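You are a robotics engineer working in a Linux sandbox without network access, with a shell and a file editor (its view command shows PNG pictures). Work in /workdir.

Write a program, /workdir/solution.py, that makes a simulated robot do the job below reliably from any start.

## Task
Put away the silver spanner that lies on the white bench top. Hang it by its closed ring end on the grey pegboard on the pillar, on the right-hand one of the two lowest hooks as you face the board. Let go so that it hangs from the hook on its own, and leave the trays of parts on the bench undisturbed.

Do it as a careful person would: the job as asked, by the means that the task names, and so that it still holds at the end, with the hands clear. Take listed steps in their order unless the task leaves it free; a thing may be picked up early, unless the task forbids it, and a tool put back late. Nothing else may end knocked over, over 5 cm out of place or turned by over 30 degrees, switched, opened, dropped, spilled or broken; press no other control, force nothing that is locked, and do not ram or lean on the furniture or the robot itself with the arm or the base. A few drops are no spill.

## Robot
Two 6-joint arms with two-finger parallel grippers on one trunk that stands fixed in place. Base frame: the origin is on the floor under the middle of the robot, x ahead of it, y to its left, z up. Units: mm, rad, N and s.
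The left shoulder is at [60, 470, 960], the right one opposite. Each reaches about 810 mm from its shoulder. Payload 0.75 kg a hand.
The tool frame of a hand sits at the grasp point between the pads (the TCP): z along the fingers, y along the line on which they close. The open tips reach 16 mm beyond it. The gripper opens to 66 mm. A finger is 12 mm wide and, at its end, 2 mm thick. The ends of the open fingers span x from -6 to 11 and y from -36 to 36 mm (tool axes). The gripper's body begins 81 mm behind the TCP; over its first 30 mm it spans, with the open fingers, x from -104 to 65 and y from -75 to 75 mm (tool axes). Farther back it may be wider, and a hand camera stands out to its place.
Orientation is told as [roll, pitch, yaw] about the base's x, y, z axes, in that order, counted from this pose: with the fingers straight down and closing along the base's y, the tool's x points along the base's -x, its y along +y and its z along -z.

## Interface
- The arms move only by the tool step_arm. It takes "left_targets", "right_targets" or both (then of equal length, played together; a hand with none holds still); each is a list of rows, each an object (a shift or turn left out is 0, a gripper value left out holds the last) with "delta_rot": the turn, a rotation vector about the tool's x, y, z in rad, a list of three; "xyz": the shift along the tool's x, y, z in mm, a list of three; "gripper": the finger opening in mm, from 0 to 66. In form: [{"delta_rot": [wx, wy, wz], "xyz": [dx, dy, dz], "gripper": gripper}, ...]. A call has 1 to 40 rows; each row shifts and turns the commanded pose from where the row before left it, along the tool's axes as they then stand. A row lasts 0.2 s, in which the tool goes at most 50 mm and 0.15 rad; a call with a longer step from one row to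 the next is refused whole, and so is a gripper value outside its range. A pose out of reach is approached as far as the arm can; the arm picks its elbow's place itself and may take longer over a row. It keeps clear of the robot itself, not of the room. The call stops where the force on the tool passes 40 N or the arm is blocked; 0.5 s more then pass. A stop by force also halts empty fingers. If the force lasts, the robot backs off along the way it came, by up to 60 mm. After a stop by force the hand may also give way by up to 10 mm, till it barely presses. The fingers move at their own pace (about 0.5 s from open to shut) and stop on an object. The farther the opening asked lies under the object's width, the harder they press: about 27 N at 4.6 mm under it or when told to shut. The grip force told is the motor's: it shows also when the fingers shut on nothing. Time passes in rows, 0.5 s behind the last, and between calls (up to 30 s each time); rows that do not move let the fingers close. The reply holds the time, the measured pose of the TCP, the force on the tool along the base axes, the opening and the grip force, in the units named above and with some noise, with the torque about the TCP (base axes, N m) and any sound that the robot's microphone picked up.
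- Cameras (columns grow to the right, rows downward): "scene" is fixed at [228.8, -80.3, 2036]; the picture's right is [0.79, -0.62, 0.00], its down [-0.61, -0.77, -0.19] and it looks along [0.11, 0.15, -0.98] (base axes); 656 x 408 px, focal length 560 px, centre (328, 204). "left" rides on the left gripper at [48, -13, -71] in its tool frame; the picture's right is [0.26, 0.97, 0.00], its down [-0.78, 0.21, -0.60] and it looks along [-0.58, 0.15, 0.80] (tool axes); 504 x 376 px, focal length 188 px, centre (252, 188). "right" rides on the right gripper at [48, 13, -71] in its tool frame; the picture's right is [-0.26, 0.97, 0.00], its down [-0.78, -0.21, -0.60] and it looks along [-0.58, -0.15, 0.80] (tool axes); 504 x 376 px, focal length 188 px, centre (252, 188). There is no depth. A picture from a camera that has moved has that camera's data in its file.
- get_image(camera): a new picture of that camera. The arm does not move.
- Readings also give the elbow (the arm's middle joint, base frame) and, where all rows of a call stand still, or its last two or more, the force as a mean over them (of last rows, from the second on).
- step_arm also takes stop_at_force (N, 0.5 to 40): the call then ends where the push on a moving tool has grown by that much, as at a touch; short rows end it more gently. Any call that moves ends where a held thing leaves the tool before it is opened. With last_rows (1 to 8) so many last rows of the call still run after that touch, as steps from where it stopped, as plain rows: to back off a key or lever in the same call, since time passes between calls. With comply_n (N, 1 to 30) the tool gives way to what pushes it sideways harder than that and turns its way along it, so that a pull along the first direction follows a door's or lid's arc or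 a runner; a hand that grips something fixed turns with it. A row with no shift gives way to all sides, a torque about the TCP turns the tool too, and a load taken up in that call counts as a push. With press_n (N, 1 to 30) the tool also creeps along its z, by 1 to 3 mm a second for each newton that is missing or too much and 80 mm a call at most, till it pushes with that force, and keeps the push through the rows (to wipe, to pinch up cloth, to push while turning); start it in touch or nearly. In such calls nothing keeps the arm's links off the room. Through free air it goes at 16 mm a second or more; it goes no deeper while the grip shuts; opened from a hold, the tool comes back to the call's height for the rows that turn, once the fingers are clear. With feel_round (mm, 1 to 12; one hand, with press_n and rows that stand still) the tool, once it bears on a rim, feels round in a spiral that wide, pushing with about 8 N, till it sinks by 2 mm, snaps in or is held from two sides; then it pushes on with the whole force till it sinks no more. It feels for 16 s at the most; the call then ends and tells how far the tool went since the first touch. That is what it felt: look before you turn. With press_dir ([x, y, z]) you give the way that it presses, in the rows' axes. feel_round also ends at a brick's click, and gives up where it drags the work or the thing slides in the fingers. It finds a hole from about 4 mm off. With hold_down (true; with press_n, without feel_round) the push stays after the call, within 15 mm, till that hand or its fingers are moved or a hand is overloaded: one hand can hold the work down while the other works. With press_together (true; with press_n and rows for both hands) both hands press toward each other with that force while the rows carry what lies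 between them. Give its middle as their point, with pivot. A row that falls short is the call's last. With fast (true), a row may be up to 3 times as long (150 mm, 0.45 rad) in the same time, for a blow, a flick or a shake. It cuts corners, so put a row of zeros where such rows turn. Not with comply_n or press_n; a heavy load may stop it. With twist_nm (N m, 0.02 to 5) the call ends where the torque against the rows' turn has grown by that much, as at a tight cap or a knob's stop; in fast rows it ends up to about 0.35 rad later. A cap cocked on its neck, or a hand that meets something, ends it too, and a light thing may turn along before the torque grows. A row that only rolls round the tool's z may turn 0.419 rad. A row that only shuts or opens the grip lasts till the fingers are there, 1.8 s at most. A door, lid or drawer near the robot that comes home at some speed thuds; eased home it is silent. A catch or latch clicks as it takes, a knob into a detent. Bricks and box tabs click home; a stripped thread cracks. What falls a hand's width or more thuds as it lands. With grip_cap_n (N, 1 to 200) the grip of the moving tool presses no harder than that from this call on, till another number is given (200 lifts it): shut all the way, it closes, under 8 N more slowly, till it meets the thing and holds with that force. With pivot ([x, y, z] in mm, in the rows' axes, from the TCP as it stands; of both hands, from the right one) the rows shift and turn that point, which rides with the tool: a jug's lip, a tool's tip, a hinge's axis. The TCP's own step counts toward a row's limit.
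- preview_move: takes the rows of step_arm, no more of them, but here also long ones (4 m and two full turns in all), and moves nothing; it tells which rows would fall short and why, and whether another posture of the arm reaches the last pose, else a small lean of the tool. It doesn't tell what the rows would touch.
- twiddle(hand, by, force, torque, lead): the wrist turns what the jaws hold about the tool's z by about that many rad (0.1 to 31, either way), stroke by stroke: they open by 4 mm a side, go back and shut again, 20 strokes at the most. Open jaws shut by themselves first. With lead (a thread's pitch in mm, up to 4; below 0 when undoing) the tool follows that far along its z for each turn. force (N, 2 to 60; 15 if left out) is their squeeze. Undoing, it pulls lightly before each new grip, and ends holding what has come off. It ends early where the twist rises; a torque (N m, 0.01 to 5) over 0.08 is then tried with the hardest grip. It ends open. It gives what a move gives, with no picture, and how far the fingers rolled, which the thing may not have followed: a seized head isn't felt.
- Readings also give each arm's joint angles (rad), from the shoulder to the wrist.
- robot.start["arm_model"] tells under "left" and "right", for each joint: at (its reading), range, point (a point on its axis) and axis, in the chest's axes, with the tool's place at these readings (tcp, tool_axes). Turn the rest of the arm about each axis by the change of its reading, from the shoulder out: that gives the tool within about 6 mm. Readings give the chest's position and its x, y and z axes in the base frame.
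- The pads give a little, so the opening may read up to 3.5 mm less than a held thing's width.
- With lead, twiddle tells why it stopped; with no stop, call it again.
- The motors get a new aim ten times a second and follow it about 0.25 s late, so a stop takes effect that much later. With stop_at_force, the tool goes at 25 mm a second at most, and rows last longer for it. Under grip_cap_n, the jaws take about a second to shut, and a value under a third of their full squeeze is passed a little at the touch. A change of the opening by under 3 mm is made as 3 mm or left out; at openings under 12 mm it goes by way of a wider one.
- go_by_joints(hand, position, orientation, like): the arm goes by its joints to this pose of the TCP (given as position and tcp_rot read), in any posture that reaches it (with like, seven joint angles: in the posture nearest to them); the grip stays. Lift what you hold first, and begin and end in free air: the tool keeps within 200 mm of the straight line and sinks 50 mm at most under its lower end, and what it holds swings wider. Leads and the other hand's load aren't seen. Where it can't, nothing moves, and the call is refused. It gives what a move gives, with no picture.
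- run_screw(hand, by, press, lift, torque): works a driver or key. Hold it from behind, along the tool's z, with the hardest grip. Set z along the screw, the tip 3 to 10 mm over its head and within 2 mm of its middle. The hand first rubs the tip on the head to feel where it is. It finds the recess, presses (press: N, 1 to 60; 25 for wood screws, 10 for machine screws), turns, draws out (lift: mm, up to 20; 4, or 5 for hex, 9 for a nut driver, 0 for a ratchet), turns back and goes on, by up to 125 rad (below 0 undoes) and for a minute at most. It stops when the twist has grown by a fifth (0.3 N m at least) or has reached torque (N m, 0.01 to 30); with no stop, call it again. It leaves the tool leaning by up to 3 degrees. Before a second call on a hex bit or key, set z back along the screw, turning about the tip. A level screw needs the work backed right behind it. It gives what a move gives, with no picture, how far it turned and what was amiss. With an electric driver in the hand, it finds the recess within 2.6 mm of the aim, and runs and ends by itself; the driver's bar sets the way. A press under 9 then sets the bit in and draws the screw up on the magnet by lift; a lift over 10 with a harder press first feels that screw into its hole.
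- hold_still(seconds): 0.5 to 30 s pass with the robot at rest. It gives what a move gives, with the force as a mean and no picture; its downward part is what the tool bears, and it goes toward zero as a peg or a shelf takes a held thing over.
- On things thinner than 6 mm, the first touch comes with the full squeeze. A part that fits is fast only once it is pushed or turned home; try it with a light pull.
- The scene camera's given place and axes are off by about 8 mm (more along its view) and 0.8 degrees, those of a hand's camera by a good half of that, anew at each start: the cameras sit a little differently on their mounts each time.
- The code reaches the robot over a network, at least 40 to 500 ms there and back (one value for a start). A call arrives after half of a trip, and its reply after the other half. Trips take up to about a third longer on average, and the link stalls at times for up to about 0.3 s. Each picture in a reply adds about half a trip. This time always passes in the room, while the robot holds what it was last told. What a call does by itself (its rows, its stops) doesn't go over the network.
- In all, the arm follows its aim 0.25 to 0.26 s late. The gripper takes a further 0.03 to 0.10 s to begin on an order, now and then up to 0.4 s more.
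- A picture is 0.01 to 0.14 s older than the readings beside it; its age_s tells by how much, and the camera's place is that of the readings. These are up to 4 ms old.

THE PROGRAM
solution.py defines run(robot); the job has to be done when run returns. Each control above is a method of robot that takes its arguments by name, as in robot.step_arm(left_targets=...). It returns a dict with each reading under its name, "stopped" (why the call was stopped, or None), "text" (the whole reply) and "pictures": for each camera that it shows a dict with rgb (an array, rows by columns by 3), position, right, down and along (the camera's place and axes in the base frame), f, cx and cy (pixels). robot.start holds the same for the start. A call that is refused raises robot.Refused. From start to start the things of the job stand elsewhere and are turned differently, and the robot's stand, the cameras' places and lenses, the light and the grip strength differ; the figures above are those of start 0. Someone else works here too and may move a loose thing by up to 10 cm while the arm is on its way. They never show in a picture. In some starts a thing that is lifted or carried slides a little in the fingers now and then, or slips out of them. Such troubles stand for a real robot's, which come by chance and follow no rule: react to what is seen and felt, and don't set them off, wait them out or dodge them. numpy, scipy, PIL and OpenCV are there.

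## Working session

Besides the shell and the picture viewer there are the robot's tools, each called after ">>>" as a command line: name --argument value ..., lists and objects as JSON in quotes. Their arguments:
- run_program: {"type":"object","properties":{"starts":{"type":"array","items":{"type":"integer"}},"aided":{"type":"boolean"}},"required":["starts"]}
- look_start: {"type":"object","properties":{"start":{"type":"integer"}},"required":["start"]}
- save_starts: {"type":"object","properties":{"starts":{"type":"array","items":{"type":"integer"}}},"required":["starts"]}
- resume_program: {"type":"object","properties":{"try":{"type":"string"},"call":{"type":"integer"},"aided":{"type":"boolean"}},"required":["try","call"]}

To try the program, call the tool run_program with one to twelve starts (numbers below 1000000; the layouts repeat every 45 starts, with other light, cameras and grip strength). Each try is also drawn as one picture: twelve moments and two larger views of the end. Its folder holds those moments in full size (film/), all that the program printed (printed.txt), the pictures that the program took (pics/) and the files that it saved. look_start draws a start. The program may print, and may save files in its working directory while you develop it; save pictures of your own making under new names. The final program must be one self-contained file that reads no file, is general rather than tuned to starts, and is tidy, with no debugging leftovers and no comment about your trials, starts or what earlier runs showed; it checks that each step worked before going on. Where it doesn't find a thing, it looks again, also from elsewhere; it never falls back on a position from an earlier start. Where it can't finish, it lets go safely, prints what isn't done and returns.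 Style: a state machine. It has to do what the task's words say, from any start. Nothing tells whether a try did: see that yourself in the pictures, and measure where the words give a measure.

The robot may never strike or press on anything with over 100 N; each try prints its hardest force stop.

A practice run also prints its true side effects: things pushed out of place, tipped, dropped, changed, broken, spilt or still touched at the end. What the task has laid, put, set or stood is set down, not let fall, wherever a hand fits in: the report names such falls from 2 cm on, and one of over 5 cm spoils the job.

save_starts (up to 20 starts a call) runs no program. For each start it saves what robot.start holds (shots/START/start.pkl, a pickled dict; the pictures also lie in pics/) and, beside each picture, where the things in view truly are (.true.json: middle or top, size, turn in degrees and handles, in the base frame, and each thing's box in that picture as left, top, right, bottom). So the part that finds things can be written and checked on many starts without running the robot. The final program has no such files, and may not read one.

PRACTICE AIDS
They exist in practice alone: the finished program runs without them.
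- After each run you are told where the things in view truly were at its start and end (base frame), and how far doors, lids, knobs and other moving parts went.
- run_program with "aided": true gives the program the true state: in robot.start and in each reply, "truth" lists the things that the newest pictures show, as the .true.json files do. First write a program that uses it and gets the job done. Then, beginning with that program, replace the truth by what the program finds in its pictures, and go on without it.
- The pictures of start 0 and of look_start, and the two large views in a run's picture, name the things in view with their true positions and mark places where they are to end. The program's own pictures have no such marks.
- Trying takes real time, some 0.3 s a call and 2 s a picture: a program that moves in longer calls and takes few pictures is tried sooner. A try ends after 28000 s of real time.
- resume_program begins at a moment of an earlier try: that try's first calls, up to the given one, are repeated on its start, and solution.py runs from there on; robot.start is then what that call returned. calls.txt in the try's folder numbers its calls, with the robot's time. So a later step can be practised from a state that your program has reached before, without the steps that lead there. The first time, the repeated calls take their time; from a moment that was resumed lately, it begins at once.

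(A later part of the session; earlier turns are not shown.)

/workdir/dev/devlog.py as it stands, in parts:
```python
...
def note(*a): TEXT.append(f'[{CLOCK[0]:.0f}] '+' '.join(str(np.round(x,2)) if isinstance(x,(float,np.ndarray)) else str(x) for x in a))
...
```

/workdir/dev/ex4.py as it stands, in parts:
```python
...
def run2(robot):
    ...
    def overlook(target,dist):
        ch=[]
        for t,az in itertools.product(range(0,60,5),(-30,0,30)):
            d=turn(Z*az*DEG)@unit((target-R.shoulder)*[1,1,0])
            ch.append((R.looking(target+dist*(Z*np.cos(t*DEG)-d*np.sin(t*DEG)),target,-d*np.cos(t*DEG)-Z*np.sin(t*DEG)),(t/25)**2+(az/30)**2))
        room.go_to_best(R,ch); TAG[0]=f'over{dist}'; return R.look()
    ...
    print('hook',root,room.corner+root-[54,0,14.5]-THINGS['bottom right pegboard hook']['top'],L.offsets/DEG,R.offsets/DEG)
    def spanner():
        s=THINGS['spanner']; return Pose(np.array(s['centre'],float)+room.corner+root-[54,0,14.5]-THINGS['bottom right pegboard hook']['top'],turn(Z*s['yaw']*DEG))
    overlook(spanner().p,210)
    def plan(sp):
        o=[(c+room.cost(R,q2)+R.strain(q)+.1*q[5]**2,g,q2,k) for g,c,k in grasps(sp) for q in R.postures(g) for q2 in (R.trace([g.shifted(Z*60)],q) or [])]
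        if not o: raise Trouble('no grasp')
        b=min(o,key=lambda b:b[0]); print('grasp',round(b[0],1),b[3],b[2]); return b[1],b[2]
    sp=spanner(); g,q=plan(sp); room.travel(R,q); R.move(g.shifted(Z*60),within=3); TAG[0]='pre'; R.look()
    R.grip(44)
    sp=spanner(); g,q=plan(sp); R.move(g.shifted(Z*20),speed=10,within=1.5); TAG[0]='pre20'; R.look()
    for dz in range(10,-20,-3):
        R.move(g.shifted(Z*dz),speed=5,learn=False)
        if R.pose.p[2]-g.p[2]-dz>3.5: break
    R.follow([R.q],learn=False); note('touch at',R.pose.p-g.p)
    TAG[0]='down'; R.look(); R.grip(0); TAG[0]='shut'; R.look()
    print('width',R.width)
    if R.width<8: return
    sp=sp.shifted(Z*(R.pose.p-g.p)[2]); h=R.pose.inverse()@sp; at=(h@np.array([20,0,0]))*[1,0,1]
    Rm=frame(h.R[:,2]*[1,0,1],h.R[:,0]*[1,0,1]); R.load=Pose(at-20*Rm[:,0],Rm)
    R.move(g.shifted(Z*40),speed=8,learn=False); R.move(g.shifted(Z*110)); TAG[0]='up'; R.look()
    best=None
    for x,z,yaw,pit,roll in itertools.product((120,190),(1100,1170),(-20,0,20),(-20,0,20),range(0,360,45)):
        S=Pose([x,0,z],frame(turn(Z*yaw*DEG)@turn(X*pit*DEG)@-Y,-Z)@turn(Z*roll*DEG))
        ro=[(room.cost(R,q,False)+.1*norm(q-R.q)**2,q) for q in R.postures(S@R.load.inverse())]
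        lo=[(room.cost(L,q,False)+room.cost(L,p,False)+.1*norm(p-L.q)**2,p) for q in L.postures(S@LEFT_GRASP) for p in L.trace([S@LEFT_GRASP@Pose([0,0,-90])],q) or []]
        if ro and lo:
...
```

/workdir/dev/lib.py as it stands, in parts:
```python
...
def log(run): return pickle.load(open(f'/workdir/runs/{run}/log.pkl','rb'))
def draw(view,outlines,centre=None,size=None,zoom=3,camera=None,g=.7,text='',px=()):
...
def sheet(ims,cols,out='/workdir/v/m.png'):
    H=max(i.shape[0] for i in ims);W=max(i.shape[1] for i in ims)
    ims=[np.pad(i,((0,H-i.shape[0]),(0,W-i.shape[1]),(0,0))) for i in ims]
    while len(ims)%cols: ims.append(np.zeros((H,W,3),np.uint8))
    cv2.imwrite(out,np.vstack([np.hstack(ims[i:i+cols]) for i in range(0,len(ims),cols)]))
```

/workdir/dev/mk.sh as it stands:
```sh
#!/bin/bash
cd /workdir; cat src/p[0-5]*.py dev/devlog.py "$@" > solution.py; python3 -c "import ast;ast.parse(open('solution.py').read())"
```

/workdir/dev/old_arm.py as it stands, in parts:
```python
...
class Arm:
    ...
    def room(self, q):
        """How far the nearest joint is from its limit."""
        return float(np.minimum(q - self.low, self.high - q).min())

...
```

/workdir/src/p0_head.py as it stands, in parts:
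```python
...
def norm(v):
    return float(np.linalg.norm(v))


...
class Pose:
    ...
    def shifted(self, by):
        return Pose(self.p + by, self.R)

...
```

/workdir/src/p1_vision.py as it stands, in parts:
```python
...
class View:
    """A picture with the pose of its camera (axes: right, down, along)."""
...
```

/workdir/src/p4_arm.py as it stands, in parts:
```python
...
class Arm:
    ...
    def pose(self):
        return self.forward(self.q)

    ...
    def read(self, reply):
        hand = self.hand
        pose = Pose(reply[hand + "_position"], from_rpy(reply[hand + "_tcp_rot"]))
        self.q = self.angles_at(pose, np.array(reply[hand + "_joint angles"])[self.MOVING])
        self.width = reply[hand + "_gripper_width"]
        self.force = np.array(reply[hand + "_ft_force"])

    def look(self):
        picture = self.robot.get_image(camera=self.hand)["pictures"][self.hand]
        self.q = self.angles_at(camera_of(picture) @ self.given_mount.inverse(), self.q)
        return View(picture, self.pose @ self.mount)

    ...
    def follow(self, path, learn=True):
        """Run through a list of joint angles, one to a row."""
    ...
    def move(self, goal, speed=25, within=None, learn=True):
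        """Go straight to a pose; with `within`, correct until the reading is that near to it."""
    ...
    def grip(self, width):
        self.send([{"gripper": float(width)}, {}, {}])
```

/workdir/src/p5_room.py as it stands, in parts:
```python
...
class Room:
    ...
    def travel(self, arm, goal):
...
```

```bash
cd /workdir; cut -c1-220 runs/009_start0/log.txt; cat > dev/pics.py <<'E'
exec(open('dev/lib.py').read())
run=sys.argv[1]; Lg=log(run); cols=int(sys.argv[2]); zoom=float(sys.argv[3])
idx=[i for a in sys.argv[4:] for i in (range(*map(int,a.split(':'))) if ':' in a else [int(a)])] or range(len(Lg))
sheet([draw(View(Lg[i]['pic']),[],zoom=zoom,g=.8,text=f"{i} {Lg[i]['hand']} {Lg[i]['tag']}") for i in idx if i<len(Lg)],cols)
E
python3 dev/pics.py 009_start0 4 0.9
```

```text
[8]   mv r 33 [ 107. -313. 1484.] err [-4.6 -1.3 -0. ] [ 0.2 -0.4 -0.3] q [ 2.11 -0.33  1.5  -2.46  1.95 -0.97] lag [ 10.   5.  10. -12.   7.  -6.] F [ 4. -7. -9.] w 66.1
[13]   mv r 18 [ 104.  -34. 1198.] err [ 3.1 -0.6 -3.1] [-0.3  0.5 -0.1] q [ 1.91  0.06  1.88 -1.86  1.48 -1.17] lag [ 2.  1. -2. -4.  4. -2.] F [-2. -0.  6.] w 66.1
[13] look 0 right board [593.0, -192.0, 804.0] -20.0 1
[13] True [ 486.97   60.34 1148.45] [-0.  0.  0.  0.  0. -0.] [ 0.24 -0.07 -0.07 -4.88 -0.56  1.83] 111
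[16]   mv r 10 [ 266.    9. 1314.] err [-2.1 -0.   1.5] [0.4 0.2 0.2] q [ 1.45  0.04  1.48 -1.72  0.87 -1.91] lag [ 7. 38.  9. -7.  7. -0.] F [-3.  1. -8.] w 66.1
[16] look 1 right board [593.0, -192.0, 804.0] -20.0 1
[16] True [ 485.81   59.06 1022.81] [ 0. -0. -0. -0.  0. -0.] [ 0.63 -0.21  0.07 -4.54 -0.52  1.9 ] 193
[22]   mv r 16 [ 302.   -2. 1128.] err [ 4.7 -0.4 -1. ] [-0.5  0.3 -0.4] q [ 1.25  0.28  2.   -2.56  1.27 -0.02] lag [-2.  2. -7. -7. -7. -9.] F [1. 4. 6.] w 66.1
[22] look 2 right board [593.0, -192.0, 804.0] -20.0 1
[22] True [ 484.09   58.09 1022.38] [-0. -0. -0.  0. -0. -0.] [ 0.94 -0.36  0.17 -4.43 -0.1   1.8 ] 97
[31]   mv r 39 [ 516. -308. 1080.] err [-2.2  2.   2.6] [ 0.1  0.3 -0. ] q [ 0.32  0.25  1.19  0.09  1.42 -0.07] lag [ 3. 37.  0. -6.  5.  4.] F [ 1.  2. -7.] w 66.1
[31] look 3 right over380 [593.0, -192.0, 804.0] -20.0 1
[38]   mv l 28 [ 345.  442. 1246.] err [-6.2  2.7  5.8] [-0.8 -1.2 -0.4] q [ 0.79 -0.79  2.25 -1.56  1.13 -0.59] lag [10. 13. -7. -1. 14.  5.] F [ 4. -8.  8.] w 66.1
[43]   mv l 17 [ 269.  299. 1223.] err [-0.9 -1.  -0.4] [ 0.5 -0.1 -0.3] q [ 1.04 -0.98  2.57 -2.13  0.58 -1.19] lag [ 9. 11. -7.  3.  5. -6.] F [  1. -11.   6.] w 66.1
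[45]   mv l 4 [ 278.  257. 1189.] err [1.7 3.  0.4] [ 0.1 -0.5  0.8] q [ 1.1  -0.8   2.59 -2.25  0.69 -0.9 ] lag [  1. -10.  -4.  -2.   3.  -9.] F [2. 4. 8.] w 66.1
[45] look 4 left board [593.0, -192.0, 804.0] -20.0 1
[45] True [ 483.68   61.8  1019.48] [ 0.08  1.08 -0.72  1.69  0.1  -4.44] [ 1.01  0.33 -0.23 -4.47 -0.01  1.97] 113
[48]   mv l 9 [ 320.  199. 1144.] err [ 1.8 -0.4 -3.2] [0.7 0.4 0.4] q [ 1.13 -0.21  2.53 -2.51  1.35 -0.01] lag [ -1.  -3.  10.   5.  -1. -17.] F [-4. 12.  2.] w 66.1
[48] look 5 left board [593.0, -192.0, 804.0] -20.0 1
[48] True [ 482.89   63.03 1018.29] [ 0.04  0.41 -0.64  2.67 -0.27 -5.48] [ 1.12  0.56 -0.33 -4.45  0.09  2.02] 86
[52]   mv l 10 [ 322.  216. 1192.] err [ 0.2 -2.5 -4.2] [0.3 0.1 0.2] q [ 1.34 -0.23  2.09 -1.69  1.44 -0.96] lag [ 1. 26. 10. -5.  4. -1.] F [ 2. -0. -7.] w 66.1
[55]   mv l 10 [ 313.  170. 1247.] err [-1.   0.5 -0.7] [ 0.1 -0.1  0.1] q [ 1.34 -0.33  1.86 -1.42  1.12 -1.95] lag [ 11.  24.  15. -10.  12.   4.] F [-1. -2. -9.] w 66.1
[55] look 6 left board [593.0, -192.0, 804.0] -20.0 1
[55] True [ 483.17   63.13 1018.67] [-0.28  0.37 -0.59  2.18 -0.44 -5.12] [ 1.09  0.56 -0.39 -4.45  0.03  1.98] 114
[59]   mv r 8 [ 567. -231.  939.] err [ 0.5 -0.5  1. ] [ 0.2  0.  -0.2] q [ 0.41  0.55  1.19  0.09  1.12 -0.08] lag [-3.  1. -2. -3.  9.  5.] F [-12.  -6.   1.] w 66.1
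[59] look 7 right over210 [593.0, -192.0, 804.0] -20.0 1
[63]   mv r 11 [ 611. -202.  881.] err [-0.4  0.7 -3.7] [ 0.2  0.4 -0.2] q [ 0.54  0.74  1.13 -0.35  0.91  0.98] lag [-3.  8. -5.  5. 10. -7.] F [-20. -12.  -0.] w 66.1
[64]   mv r 2 [ 611. -202.  881.] err [ 0.4  1.3 -2.7] [ 0.   0.1 -0.2] q [ 0.54  0.74  1.12 -0.35  0.91  0.98] lag [ -2.  48. -19.   5.  13.  -3.] F [12.  7. -4.] w 66.1
[66]   mv r 2 [ 611. -202.  881.] err [-0.9 -0.3 -1.7] [-0.3  0.2  0.1] q [ 0.54  0.73  1.13 -0.35  0.91  0.97] lag [  3.  50. -17.   4.  12.   2.] F [23. 15. -2.] w 66.1
[66] look 8 right pre [593.0, -192.0, 804.0] -20.0 1
[70]   mv r 7 [ 611. -202.  841.] err [ 0.8 -0.9  2.5] [-0.2 -0.2  0.1] q [ 0.54  0.78  1.17 -0.39  0.83  1.03] lag [  2.   4. -18.   1.  14. -10.] F [5. 2. 6.] w 44.1
[72]   mv r 2 [ 611. -202.  841.] err [-1.1 -1.  -2.5] [ 0.2  0.2 -0.3] q [ 0.54  0.79  1.18 -0.39  0.82  1.04] lag [  1.   4. -10.  -4.  10.  -2.] F [-9. -4.  3.] w 44.1
[73]   mv r 2 [ 611. -202.  841.] err [-1.5 -1.  -2.1] [-0.   0.4 -0.1] q [ 0.54  0.79  1.17 -0.38  0.83  1.03] lag [-1.  5. -1.  1.  8. -0.] F [-12.  -6.   2.] w 44.1
[75]   mv r 2 [ 611. -202.  841.] err [ 0.6 -0.8  0.2] [-0.   0.  -0.1] q [ 0.54  0.79  1.17 -0.39  0.83  1.03] lag [-2.  6. -4.  1. 11. -3.] F [-6. -4.  3.] w 44.1
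[75] look 9 right pre20 [652.0, -165.0, 804.0] -19.0 1
[77]   mv r 5 [ 611. -202.  831.] err [-1.  -0.5 -0.4] [-0.2  0.  -0. ] q [ 0.54  0.8   1.18 -0.4   0.81  1.05] lag [ -0.   2. -12.  -3.  10.   1.] F [5. 2. 6.] w 44.1
[79]   mv r 2 [ 611. -202.  828.] err [-1.1 -0.2 -0.1] [-0.2  0.1  0. ] q [ 0.54  0.81  1.18 -0.4   0.8   1.05] lag [ 1.  3. -0. -6. 12.  1.] F [-13.  -9.   4.] w 44.1
[80]   mv r 2 [ 611. -202.  825.] err [-0.8  0.4  0.3] [-0.1  0.1  0.1] q [ 0.54  0.81  1.18 -0.4   0.8   1.05] lag [ 3.  3. -2. -4. 11. -4.] F [-16.  -9.   4.] w 44.1
[82]   mv r 3 [ 611. -202.  822.] err [0.3 0.1 1.6] [0.  0.1 0.2] q [ 0.54  0.82  1.18 -0.4   0.79  1.05] lag [  2.   3.  -7.   6.  13. -10.] F [-11.  -6.   4.] w 44.1
[83]   mv r 3 [ 611. -202.  819.] err [-0.4 -0.8 -0.1] [-0.  -0.1  0.2] q [ 0.54  0.82  1.19 -0.41  0.78  1.06] lag [ 1.  0. -8. -2.  1. -3.] F [4. 3. 5.] w 44.1
[85]   mv r 2 [ 611. -202.  816.] err [-0.6 -1.1  2.1] [-0.1  0.   0.1] q [ 0.54  0.82  1.19 -0.41  0.78  1.06] lag [-0. -3.  2. -1.  9. -7.] F [-19. -11.   4.] w 44.1
[86]   mv r 3 [ 611. -202.  813.] err [-0.2 -0.8  5. ] [-0.  -0.1  0.1] q [ 0.54  0.82  1.19 -0.41  0.78  1.06] lag [-1. -7.  1.  4. 13. -9.] F [-21. -12.   9.] w 44.4
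[88]   mv r 1 [ 611. -203.  818.] err [0.5 0.5 0.1] [-0. -0. -0.] q [ 0.54  0.82  1.18 -0.41  0.78  1.06] lag [-1.  7. -8.  2. 12. -4.] F [-14.  -9.   2.] w 44.1
[88] touch at [ 0.3  -0.31 -2.92]
[88] look 10 right down [652.0, -165.0, 804.0] -19.0 1
[90] look 11 right shut [652.0, -165.0, 804.0] -19.0 1
```

View /workdir/v/m.png

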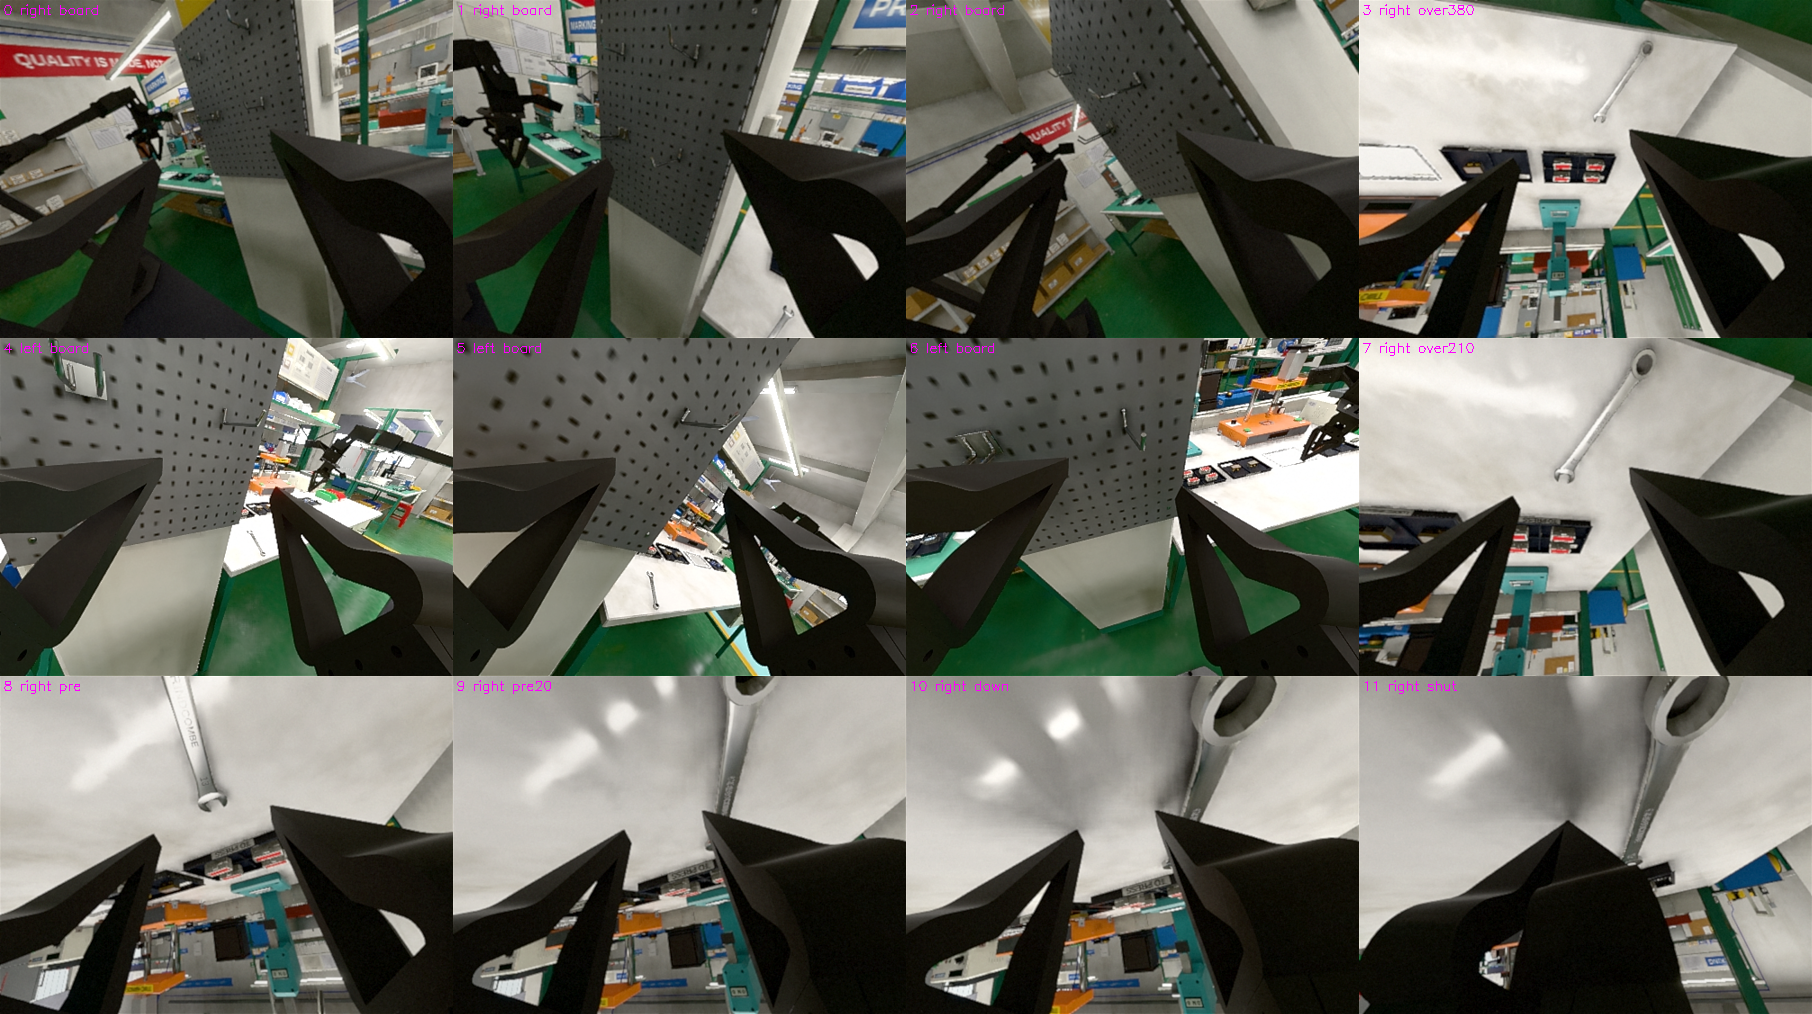

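```bash
cd /workdir; cat > dev/t1.py <<'E'
exec(open('dev/lib.py').read())
Lg=log('009_start0')
ims=[draw(View(Lg[10]['pic']),[],centre=(360,70),size=160,zoom=5,g=1),draw(View(Lg[7]['pic']),[],centre=(275,85),size=160,zoom=5,g=1)]
ims+=[cv2.resize(cv2.imread('runs/009_start0/film.png')[600:,640:],(800,500))]
sheet(ims,3)
E
python3 dev/t1.py
```

```text
(no output)
```

View /workdir/v/m.png

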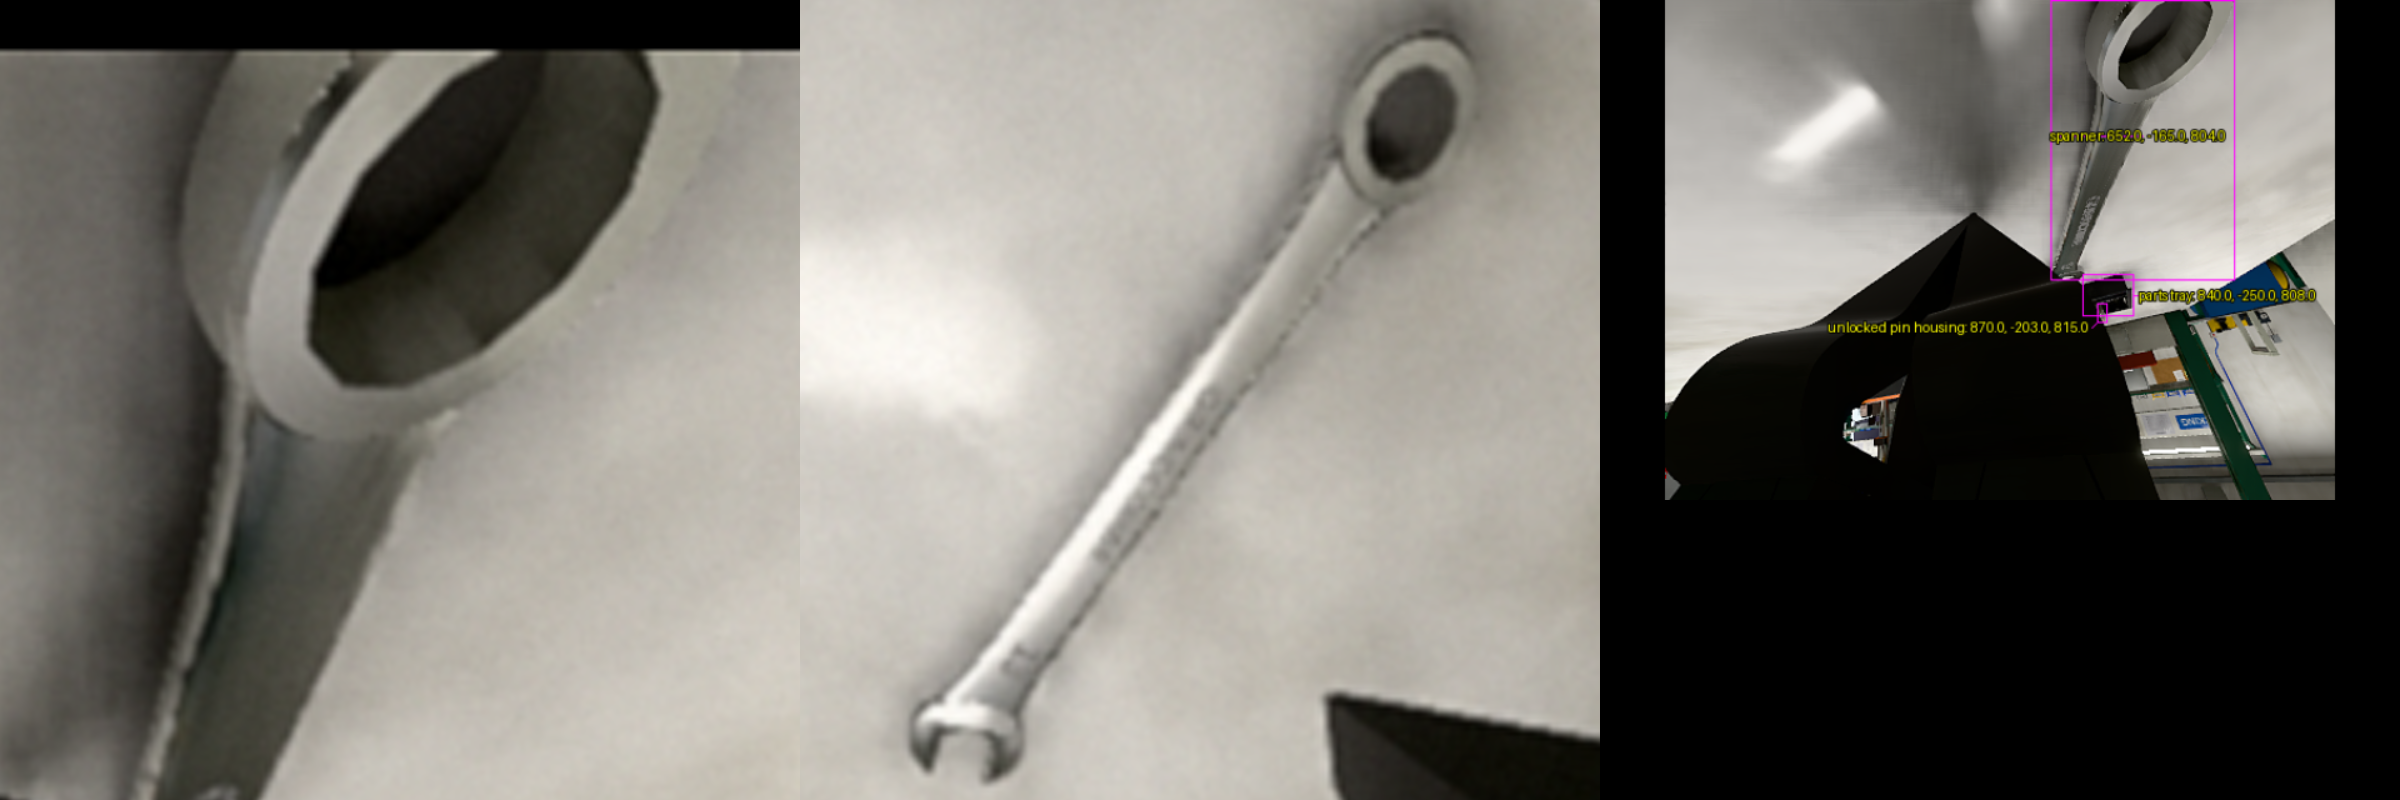

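```bash
cd /workdir; python3 - <<'E'
s=open('dev/ex4.py').read()
a=s.index("    sp=spanner(); g,q=plan(sp); room.travel"); b=s.index("    sp=sp.shifted(Z*(R.pose.p-g.p)[2])")
s=s[:a]+'''    for attempt in range(3):
        sp=spanner(); g,q=plan(sp); room.travel(R,q); TAG[0]='pre'; R.look()
        R.grip(44)
        R.move(g.shifted(Z*20),speed=10,within=2.5); TAG[0]='pre20'; R.look()
        if norm(spanner().p-sp.p)<3:
            for dz in range(8,-20,-3):
                R.move(g.shifted(Z*dz),speed=5,learn=False)
                if R.pose.p[2]-g.p[2]-dz>3.5: break
            R.follow([R.q],learn=False); note('touch at',R.pose.p-g.p)
            TAG[0]='down'; R.look(); R.grip(0); TAG[0]='shut'; R.look()
            print('width',R.width)
            if R.width>8: break
        R.grip(66); R.move(g.shifted(Z*70)); overlook(spanner().p,210)
    else: return
'''+s[b:]
open('dev/ex4.py','w').write(s)
E
dev/mk.sh dev/ex4.py
```

```text
(no output)
```

>>> run_program --starts '[11,16,4]' --aided true

```text
start 11: the program ran to its end; ended at 122 s after 67 calls; force stops 0; side effects: spanner is still touched; picture: runs/010_start11/film.png
truly, at the start (base frame, mm): spanner middle [517.0, -197.0, 804.0], turned 1.0 degrees; bottom right pegboard hook top [379.0, 141.0, 1227.0], turned -90.0 degrees
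truly, at the end (base frame, mm): spanner middle [282.0, 144.0, 1176.0], turned 180.0 degrees; bottom right pegboard hook top [379.0, 141.0, 1227.0], turned -90.0 degrees; machine fan switch middle [632.0, -10.0, 1255.0], turned to -0.0 degrees (shut 0.0, open 90.0)
truly, parts that move: machine fan switch turns from 0 (shut) to 90 (open) degrees: -0 at the start, -0 to -0 on the way, -0 at the end
hook [  0.  75. 225.] [-0.29 -1.35 -2.1 ] [ 1.    0.68 -0.01 -0.46 -1.06 -3.62] [-0.8  -0.04 -0.18  0.27  0.36  1.84]
grasp 0.3 (-1, 0, 10, 0) [ 0.56  0.68  1.17 -0.1   1.14  0.53]
width 13.3
meet (np.float64(0.8491232770031671), array([ 1.16, -0.02,  2.14,  2.21,  1.03,  0.74]), array([ 1.72, -0.49,  2.14, -1.55,  0.53, -1.48]), (120, 1170, 20, 20, 0))
lw 6.9

start 16: the program ran to its end; ended at 31 s after 10 calls; force stops 0; side effects: none; picture: runs/010_start16/film.png
truly, at the start (base frame, mm): spanner middle [431.0, -112.0, 804.0], turned 79.0 degrees; bottom right pegboard hook top [229.0, 141.0, 1227.0], turned -90.0 degrees
truly, at the end (base frame, mm): spanner middle [431.0, -112.0, 804.0], turned 79.0 degrees; bottom right pegboard hook top [229.0, 141.0, 1227.0], turned -90.0 degrees; unlocked pin housing middle [611.0, -297.0, 815.0], turned -87.0 degrees; unlocked pin housing middle [610.0, -203.0, 815.0], turned -94.0 degrees; parts tray middle [640.0, -250.0, 808.0], turned -90.0 degrees; unlocked pin housing middle [671.0, -298.0, 815.0], turned -94.0 degrees; unlocked pin housing middle [670.0, -203.0, 815.0], turned -90.0 degrees; unpressed network jack middle [640.0, -443.0, 813.0], turned -94.0 degrees
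truly, parts that move: machine fan switch turns from 0 (shut) to 90 (open) degrees: -0 at the start, -0 to -0 on the way, -0 at the end
TROUBLE there is no free way for the left arm

start 4: the program ran to its end; ended at 83 s after 39 calls; force stops 0; side effects: none; picture: runs/010_start4/film.png
truly, at the start (base frame, mm): spanner middle [586.0, -263.0, 804.0], turned 151.0 degrees; bottom right pegboard hook top [429.0, 141.0, 1227.0], turned -90.0 degrees
truly, at the end (base frame, mm): spanner middle [567.0, -140.0, 804.0], turned 164.0 degrees; bottom right pegboard hook top [429.0, 141.0, 1227.0], turned -90.0 degrees; machine fan switch middle [682.0, -10.0, 1255.0], turned to -0.0 degrees (shut 0.0, open 90.0); aisle fan switch middle [778.0, -10.0, 1255.0], turned to 0.0 degrees (shut 0.0, open 90.0); unlocked pin housing middle [810.0, -203.0, 815.0], turned -94.0 degrees; unlocked pin housing middle [811.0, -297.0, 815.0], turned -87.0 degrees; parts tray middle [840.0, -250.0, 808.0], turned -90.0 degrees; unlocked pin housing middle [870.0, -203.0, 815.0], turned -90.0 degrees; unlocked pin housing middle [871.0, -298.0, 815.0], turned -94.0 degrees
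truly, parts that move: machine fan switch turns from 0 (shut) to 90 (open) degrees: -0 at the start, -0 to -0 on the way, -0 at the end; aisle fan switch turns from 0 (shut) to 90 (open) degrees: 0 at the start, 0 to 0 on the way, 0 at the end
hook [  0.  75. 225.] [-8.48  1.38 -1.85] [-0.18  0.11 -0.11 -1.12  2.25  0.08] [-0.34 -0.04  0.14  3.94  0.81  2.87]
grasp 0.4 (1, 0, 10, 0) [ 0.46  0.7   1.13 -0.22  1.2   0.96]
width 13.2
meet (np.float64(1.106961862243563), array([ 1.23, -0.17,  2.2 , -0.45, -0.63,  1.09]), array([ 1.09, -0.4 ,  2.38, -0.47, -0.7 , -1.89]), (190, 1170, 0, 0, 315))
TROUBLE the right arm stopped: stopped in row 11 (right hand): the held thing left the tool; the commanded pose is now the measured one
```

```bash
cd /workdir; cut -c1-220 runs/010_start11/log.txt | tail -42; python3 dev/pics.py 010_start11 4 0.95 11:30; echo; cut -c1-220 runs/010_start4/log.txt | tail -12;  cut -c1-220 runs/010_start16/log.txt
```

```text
[56]   mv r 7 [ 543. -198.  836.] err [ 0.6 -0.5  2.1] [ 0.1 -0.4  0. ] q [ 0.56  0.73  1.22 -0.11  1.03  0.54] lag [  1.  -1.  -3. -10.  -0.   4.] F [-4. -2.  5.] w 44.0
[56] look 9 right pre20 [517.0, -197.0, 804.0] 1.0 1
[58]   mv r 6 [ 543. -198.  824.] err [-1.1 -1.5  0.3] [-0.4  0.5  0. ] q [ 0.56  0.75  1.23 -0.11  1.02  0.54] lag [ 0. -0. -6. -7. 13.  2.] F [-6. -4.  5.] w 44.0
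[60]   mv r 3 [ 543. -198.  821.] err [-1.5 -1.5 -1.3] [-0.5  0.6  0.1] q [ 0.56  0.76  1.23 -0.11  1.02  0.54] lag [-0.  3. -6. -7. 13.  1.] F [-9. -5.  4.] w 44.0
[61]   mv r 3 [ 543. -198.  818.] err [-1.4 -1.5  0.9] [-0.5  0.7 -0. ] q [ 0.56  0.76  1.23 -0.11  1.02  0.54] lag [ -0.   4. -10.  -7.  20.   2.] F [-12.  -8.   4.] w 43.8
[62]   mv r 3 [ 543. -198.  815.] err [ 0.2 -0.3  3.8] [-0.1  0.2  0. ] q [ 0.56  0.76  1.23 -0.11  1.01  0.54] lag [ -1.  -4. -12.  -5.  16.   0.] F [-4. -3. 10.] w 43.7
[63]   mv r 1 [ 543. -198.  818.] err [-0.1 -0.1  0.1] [-0.  0. -0.] q [ 0.56  0.76  1.23 -0.11  1.01  0.54] lag [ 0. -1. -2. -5. -0.  4.] F [-5. -3.  5.] w 43.8
[63] touch at [ 0.13 -0.44  2.88]
[63] look 10 right down [517.0, -197.0, 804.0] 1.0 1
[65] look 11 right shut [517.0, -194.0, 804.0] 3.0 1
[67]   mv r 8 [ 543. -198.  856.] err [ -2.3  -1.1 -10.2] [-0.8  1.4 -0. ] q [ 0.56  0.73  1.19 -0.1   1.1   0.53] lag [ 2. 53. -9. -6. 14.  7.] F [-0. -0. -9.] w 13.3
[69]   mv r 6 [ 543. -198.  926.] err [ -2.7  -1.5 -10.8] [-0.9  1.2  0.1] q [ 0.56  0.66  1.08 -0.1   1.27  0.51] lag [ 3. 45.  8. -9.  3.  7.] F [  1.   0. -10.] w 13.3
[69] look 12 right up [514.0, -195.0, 900.0] 3.0 1
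[73]   mv l 14 [  93.   74. 1209.] err [-0.8 -2.5 -1.2] [ 0.1  0.3 -0.1] q [ 1.72 -0.49  2.14 -1.55  0.53 -1.47] lag [ 6. 27. -4. -8. 13. -2.] F [ -3. -14.   6.] w 65.9
[80]   mv r 29 [ 121.   -4. 1141.] err [-0.2 -1.2  3.8] [ 0.3 -1.3 -0. ] q [ 1.15 -0.03  2.14  2.19  1.03  0.73] lag [ -2.  35.  -5. -23.  -5.  -0.] F [ 8. 13. -4.] w 13.1
[81]   mv l 3 [  92.   72. 1212.] err [2.4 1.  0.2] [-0.1 -0.3  0.6] q [ 1.72 -0.49  2.13 -1.54  0.55 -1.51] lag [  4.  26.  16. -21.   1.  13.] F [ 0. -6. -3.] w 65.9
[82]   mv l 2 [  92.   72. 1212.] err [-2.3  0.3 -0.7] [ 0.3  0.1 -0.3] q [ 1.73 -0.49  2.13 -1.52  0.54 -1.53] lag [11. 25. 15. -6. 15. -1.] F [-2.  0. -8.] w 65.9
[83]   mv l 2 [  92.   72. 1212.] err [-2.6 -0.1  1.5] [-0.2  0.  -0.7] q [ 1.73 -0.49  2.13 -1.53  0.53 -1.52] lag [ 9. 23. 14. -2.  6. -3.] F [ 1. -1. -7.] w 65.9
[84]   mv l 2 [  92.   72. 1212.] err [0.8 0.1 3.1] [-0.6 -0.1  0.1] q [ 1.72 -0.49  2.13 -1.55  0.54 -1.5 ] lag [  7.   1.  11. -18.   0.  10.] F [ 0.  8. -3.] w 65.9
[84] look 13 left meet90 [114.0, 4.0, 1174.0] 98.0 100
[87]   mv l 7 [ 107.   30. 1209.] err [-0.3  1.   1.4] [-0.1 -0.5  0.3] q [ 1.64 -0.35  2.03 -1.63  0.47 -1.42] lag [13. -1. 15. -5. 19. -7.] F [-2. 13. -6.] w 65.9
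[87] look 14 left meet45 [113.0, 4.0, 1174.0] 98.0 100
[87] look 15 right meet45 [113.0, 4.0, 1174.0] 98.0 100
[90]   mv l 7 [ 122.  -14. 1205.] err [-0.5 -0.9 -0.1] [ 0.2  0.1 -0.1] q [ 1.57 -0.21  1.91 -1.69  0.38 -1.36] lag [ 14.   2.  10.  15.  17. -25.] F [-3. 14. -5.] w 44.0
[90] look 16 left meet0 [113.0, 4.0, 1174.0] 98.0 100
[92] look 17 left both [116.0, 4.0, 1175.0] 102.0 99
[96]   mv r 11 [ 151.  -90. 1130.] err [-0.1 -0.6  2.9] [ 0.3 -0.7 -0.2] q [ 0.91 -0.19  2.36  2.05  1.23  0.78] lag [  4.  27.  -8.  -9. -10.  -4.] F [ 6. 13. -3.] w 40.2
[96] look 18 left mine [119.0, 4.0, 1175.0] 102.0 99
[96] look 19 right mine [119.0, 4.0, 1175.0] 102.0 99
[103]   mv r 28 [ 250. -400. 1150.] err [-4.7  0.7  2.7] [ 0.3 -0.   0.3] q [ 0.37 -0.48  1.72  0.    1.9   0.32] lag [10. 15.  4. -3.  0.  8.] F [ 2. -0. -8.] w 40.2
[107]   mv l 18 [ 246.  140. 1238.] err [1.5 1.2 0.3] [-0.5 -0.4  0.4] q [ 1.51 -0.08  1.39 -1.05  1.68 -1.73] lag [11. -2. 17. -7.  0.  5.] F [ -1.  15. -14.] w 6.7
[107] look 20 left near [217.0, 144.0, 1218.0] -178.0 123
[109]   mv l 6 [ 285.  140. 1242.] err [ 0.  -1.7  0.1] [-0.5 -0.3 -0.3] q [ 1.4  -0.06  1.35 -1.02  1.58 -1.81] lag [12. -2. 20. -9.  7. 13.] F [ -4.  12. -10.] w 6.7
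[110]   mv l 2 [ 285.  140. 1242.] err [ 0.6 -0.1  1.2] [0.3 0.1 0. ] q [ 1.39 -0.06  1.34 -1.02  1.6  -1.83] lag [11.  2. 10. -8.  2.  2.] F [ -1.  12. -11.] w 6.7
[110] look 21 left near [255.0, 144.0, 1224.0] -180.0 124
[113]   mv l 8 [ 290.  140. 1238.] err [ 0.3 -1.1 -0.5] [ 0.4 -0.1  0.2] q [ 1.32 -0.01  1.21 -0.84  1.66 -1.93] lag [ 14.   6.   3. -13.   9.   1.] F [ -3.  13. -14.] w 6.7
[113] look 22 left near [256.0, 143.0, 1224.0] -179.0 133
[118]   mv l 24 [ 301.  140. 1207.] err [1.3 0.3 2.4] [-1.1 -0.6  0. ] q [ 1.42 -0.09  1.78 -1.5   1.45 -1.37] lag [ 4.  5. -4.  0.  6. -1.] F [ 1. -3.  5.] w 6.7
[120]   mv l 2 [ 301.  140. 1207.] err [ 0.6  0.8 -2.9] [0.2 0.5 0.1] q [ 1.42 -0.09  1.79 -1.48  1.45 -1.39] lag [ 2.  4.  1. -9.  3.  6.] F [2. 0. 3.] w 6.7
[121]   mv l 2 [ 301.  140. 1207.] err [-0.5  0.  -1.5] [ 0.6  0.  -0.1] q [ 1.43 -0.09  1.79 -1.49  1.45 -1.39] lag [ 3.  5.  7.  1.  4. -1.] F [ 1. 11. -4.] w 6.7
[122]   mv l 2 [ 301.  140. 1207.] err [-0.7 -0.2 -0.8] [ 0.2 -0.1 -0.2] q [ 1.43 -0.09  1.79 -1.49  1.45 -1.39] lag [ 5.  4. 12. -1.  3.  1.] F [-1.  6. -4.] w 6.7
[122] look 23 left near [282.0, 144.0, 1176.0] 180.0 99

[64]   mv r 2 [ 565. -255.  818.] err [1.2 1.2 0.4] [ 0.1 -0.5  0.3] q [ 0.46  0.78  1.2  -0.23  1.05  0.98] lag [ 2.  0. -9. -2.  6. -4.] F [6. 3. 4.] w 43.9
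[65]   mv r 3 [ 565. -255.  815.] err [0.1 1.8 1.3] [ 0.4 -0.1 -0.1] q [ 0.46  0.78  1.2  -0.23  1.05  0.98] lag [ 2. -1. -9. -8.  6. -3.] F [-8. -4.  3.] w 43.9
[66]   mv r 3 [ 565. -255.  812.] err [0.3 1.9 4.2] [ 0.1 -0.3 -0.1] q [ 0.46  0.78  1.2  -0.23  1.05  0.99] lag [  4.  -4. -17.  -0.  19.   2.] F [-14.  -6.   7.] w 44.2
[67]   mv r 1 [ 566. -253.  816.] err [ 0.1  0.2 -0. ] [0. 0. 0.] q [ 0.46  0.78  1.2  -0.23  1.05  0.99] lag [  1.   2. -14.  -0.  15.  -0.] F [6. 5. 8.] w 44.6
[67] touch at [0.38 2.06 0.16]
[67] look 10 right down [586.0, -263.0, 804.0] 151.0 1
[69] look 11 right shut [583.0, -269.0, 804.0] 152.0 1
[72]   mv r 9 [ 565. -255.  856.] err [-2.9  2.2 -8.4] [ 0.1  0.9 -0.1] q [ 0.46  0.74  1.16 -0.22  1.14  0.97] lag [ 3. 46. -0. -4.  4.  2.] F [ -2.  -1. -10.] w 13.2
[74]   mv r 6 [ 565. -255.  926.] err [-2.3  0.7 -9.6] [-0.4  0.9  0.1] q [ 0.46  0.67  1.04 -0.21  1.33  0.94] lag [ 3. 45.  6. -2.  4.  1.] F [ -2.  -1. -10.] w 13.2
[74] look 12 right up [577.0, -269.0, 901.0] 151.0 3
[79]   mv l 22 [ 197.   87. 1177.] err [-1.5  0.4  0.9] [-0.1 -0.2 -0.2] q [ 1.09 -0.4   2.38 -0.48 -0.7  -1.88] lag [  1.  22.  -9. -15.  10.  -6.] F [  5. -13.   3.] w 66.0
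[82]   mv r 23 [ 355.  -30. 1236.] err [ 188.7  -91.4 -197.2] [-37.1  35.4 -28.8] q [ 0.67  0.34  1.39 -0.29  0.6   0.98] lag [0. 0. 0. 0. 0. 0.] F [-1. -1. -1.] w 0.0
[8]   mv r 33 [ 115. -323. 1487.] err [  1.3 -12.8   2.4] [ 1.5  0.2 -0.5] q [ 2.11 -0.38  1.51 -2.46  1.94 -0.99] lag [ 11.  21.  10. -17.   9.  -6.] F [ 0.  4. -1.] w 65.9
[13]   mv r 19 [ 109.  -40. 1207.] err [  1.7   0.9 -10.2] [-0.7  0.3  0.1] q [ 1.91  0.04  1.9  -1.86  1.47 -1.17] lag [  4.   2.  10. -13.   8.  14.] F [-2.  2.  5.] w 65.9
[13] look 0 right board [431.0, -112.0, 804.0] 79.0 1
[13] True [ 273.89   67.9  1016.99] [-0. -0.  0. -0. -0.  0.] [-0.36  0.01  0.01  1.68  1.56 -1.68] 113
[16]   mv r 7 [  49.  -60. 1192.] err [ 1.4  3.  -3.5] [-0.9  0.3 -0.9] q [ 2.07 -0.07  2.03 -1.89  1.38 -1.54] lag [-0. 38. -5.  3. 11.  1.] F [-8. 14. -1.] w 65.9
[16] look 1 right board [431.0, -112.0, 804.0] 79.0 1
[16] True [ 274.86   66.31 1017.13] [-0.  0. -0. -0.  0.  0.] [-0.5  -0.07  0.07  1.85  1.69 -1.77] 106
[20]   mv r 11 [ 127.  -72. 1186.] err [-1.4  1.6 -0.1] [-0.5 -0.1  0.6] q [ 1.86  0.02  2.12 -2.13  1.58 -0.59] lag [  5.   4.  -4.  -1.  -2. -10.] F [-1.  2.  6.] w 65.9
[22]   mv r 5 [  90.  -37. 1130.] err [ 1.7  0.3 -0.4] [ 0.1 -0.  -0.3] q [ 1.87  0.14  2.19 -2.28  1.52 -0.21] lag [-4.  7. -6. -1. 10. -7.] F [-0.  2.  5.] w 65.9
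[22] look 2 right board [431.0, -112.0, 804.0] 79.0 1
[22] True [ 272.42   67.06 1012.88] [ 0. -0.  0. -0. -0. -0.] [-0.29  0.34  0.43  1.7   2.07 -1.17] 71
[31]   mv r 39 [ 395. -260. 1103.] err [-1.9  1.   3.8] [ 0.5 -0.5 -0.2] q [ 0.57  0.17  1.18 -0.03  1.8  -0.  ] lag [ 8. -2. 11. -8. -3.  1.] F [-15.  -8. -11.] w 65.9
[31] look 3 right over380 [431.0, -112.0, 804.0] 79.0 1
```

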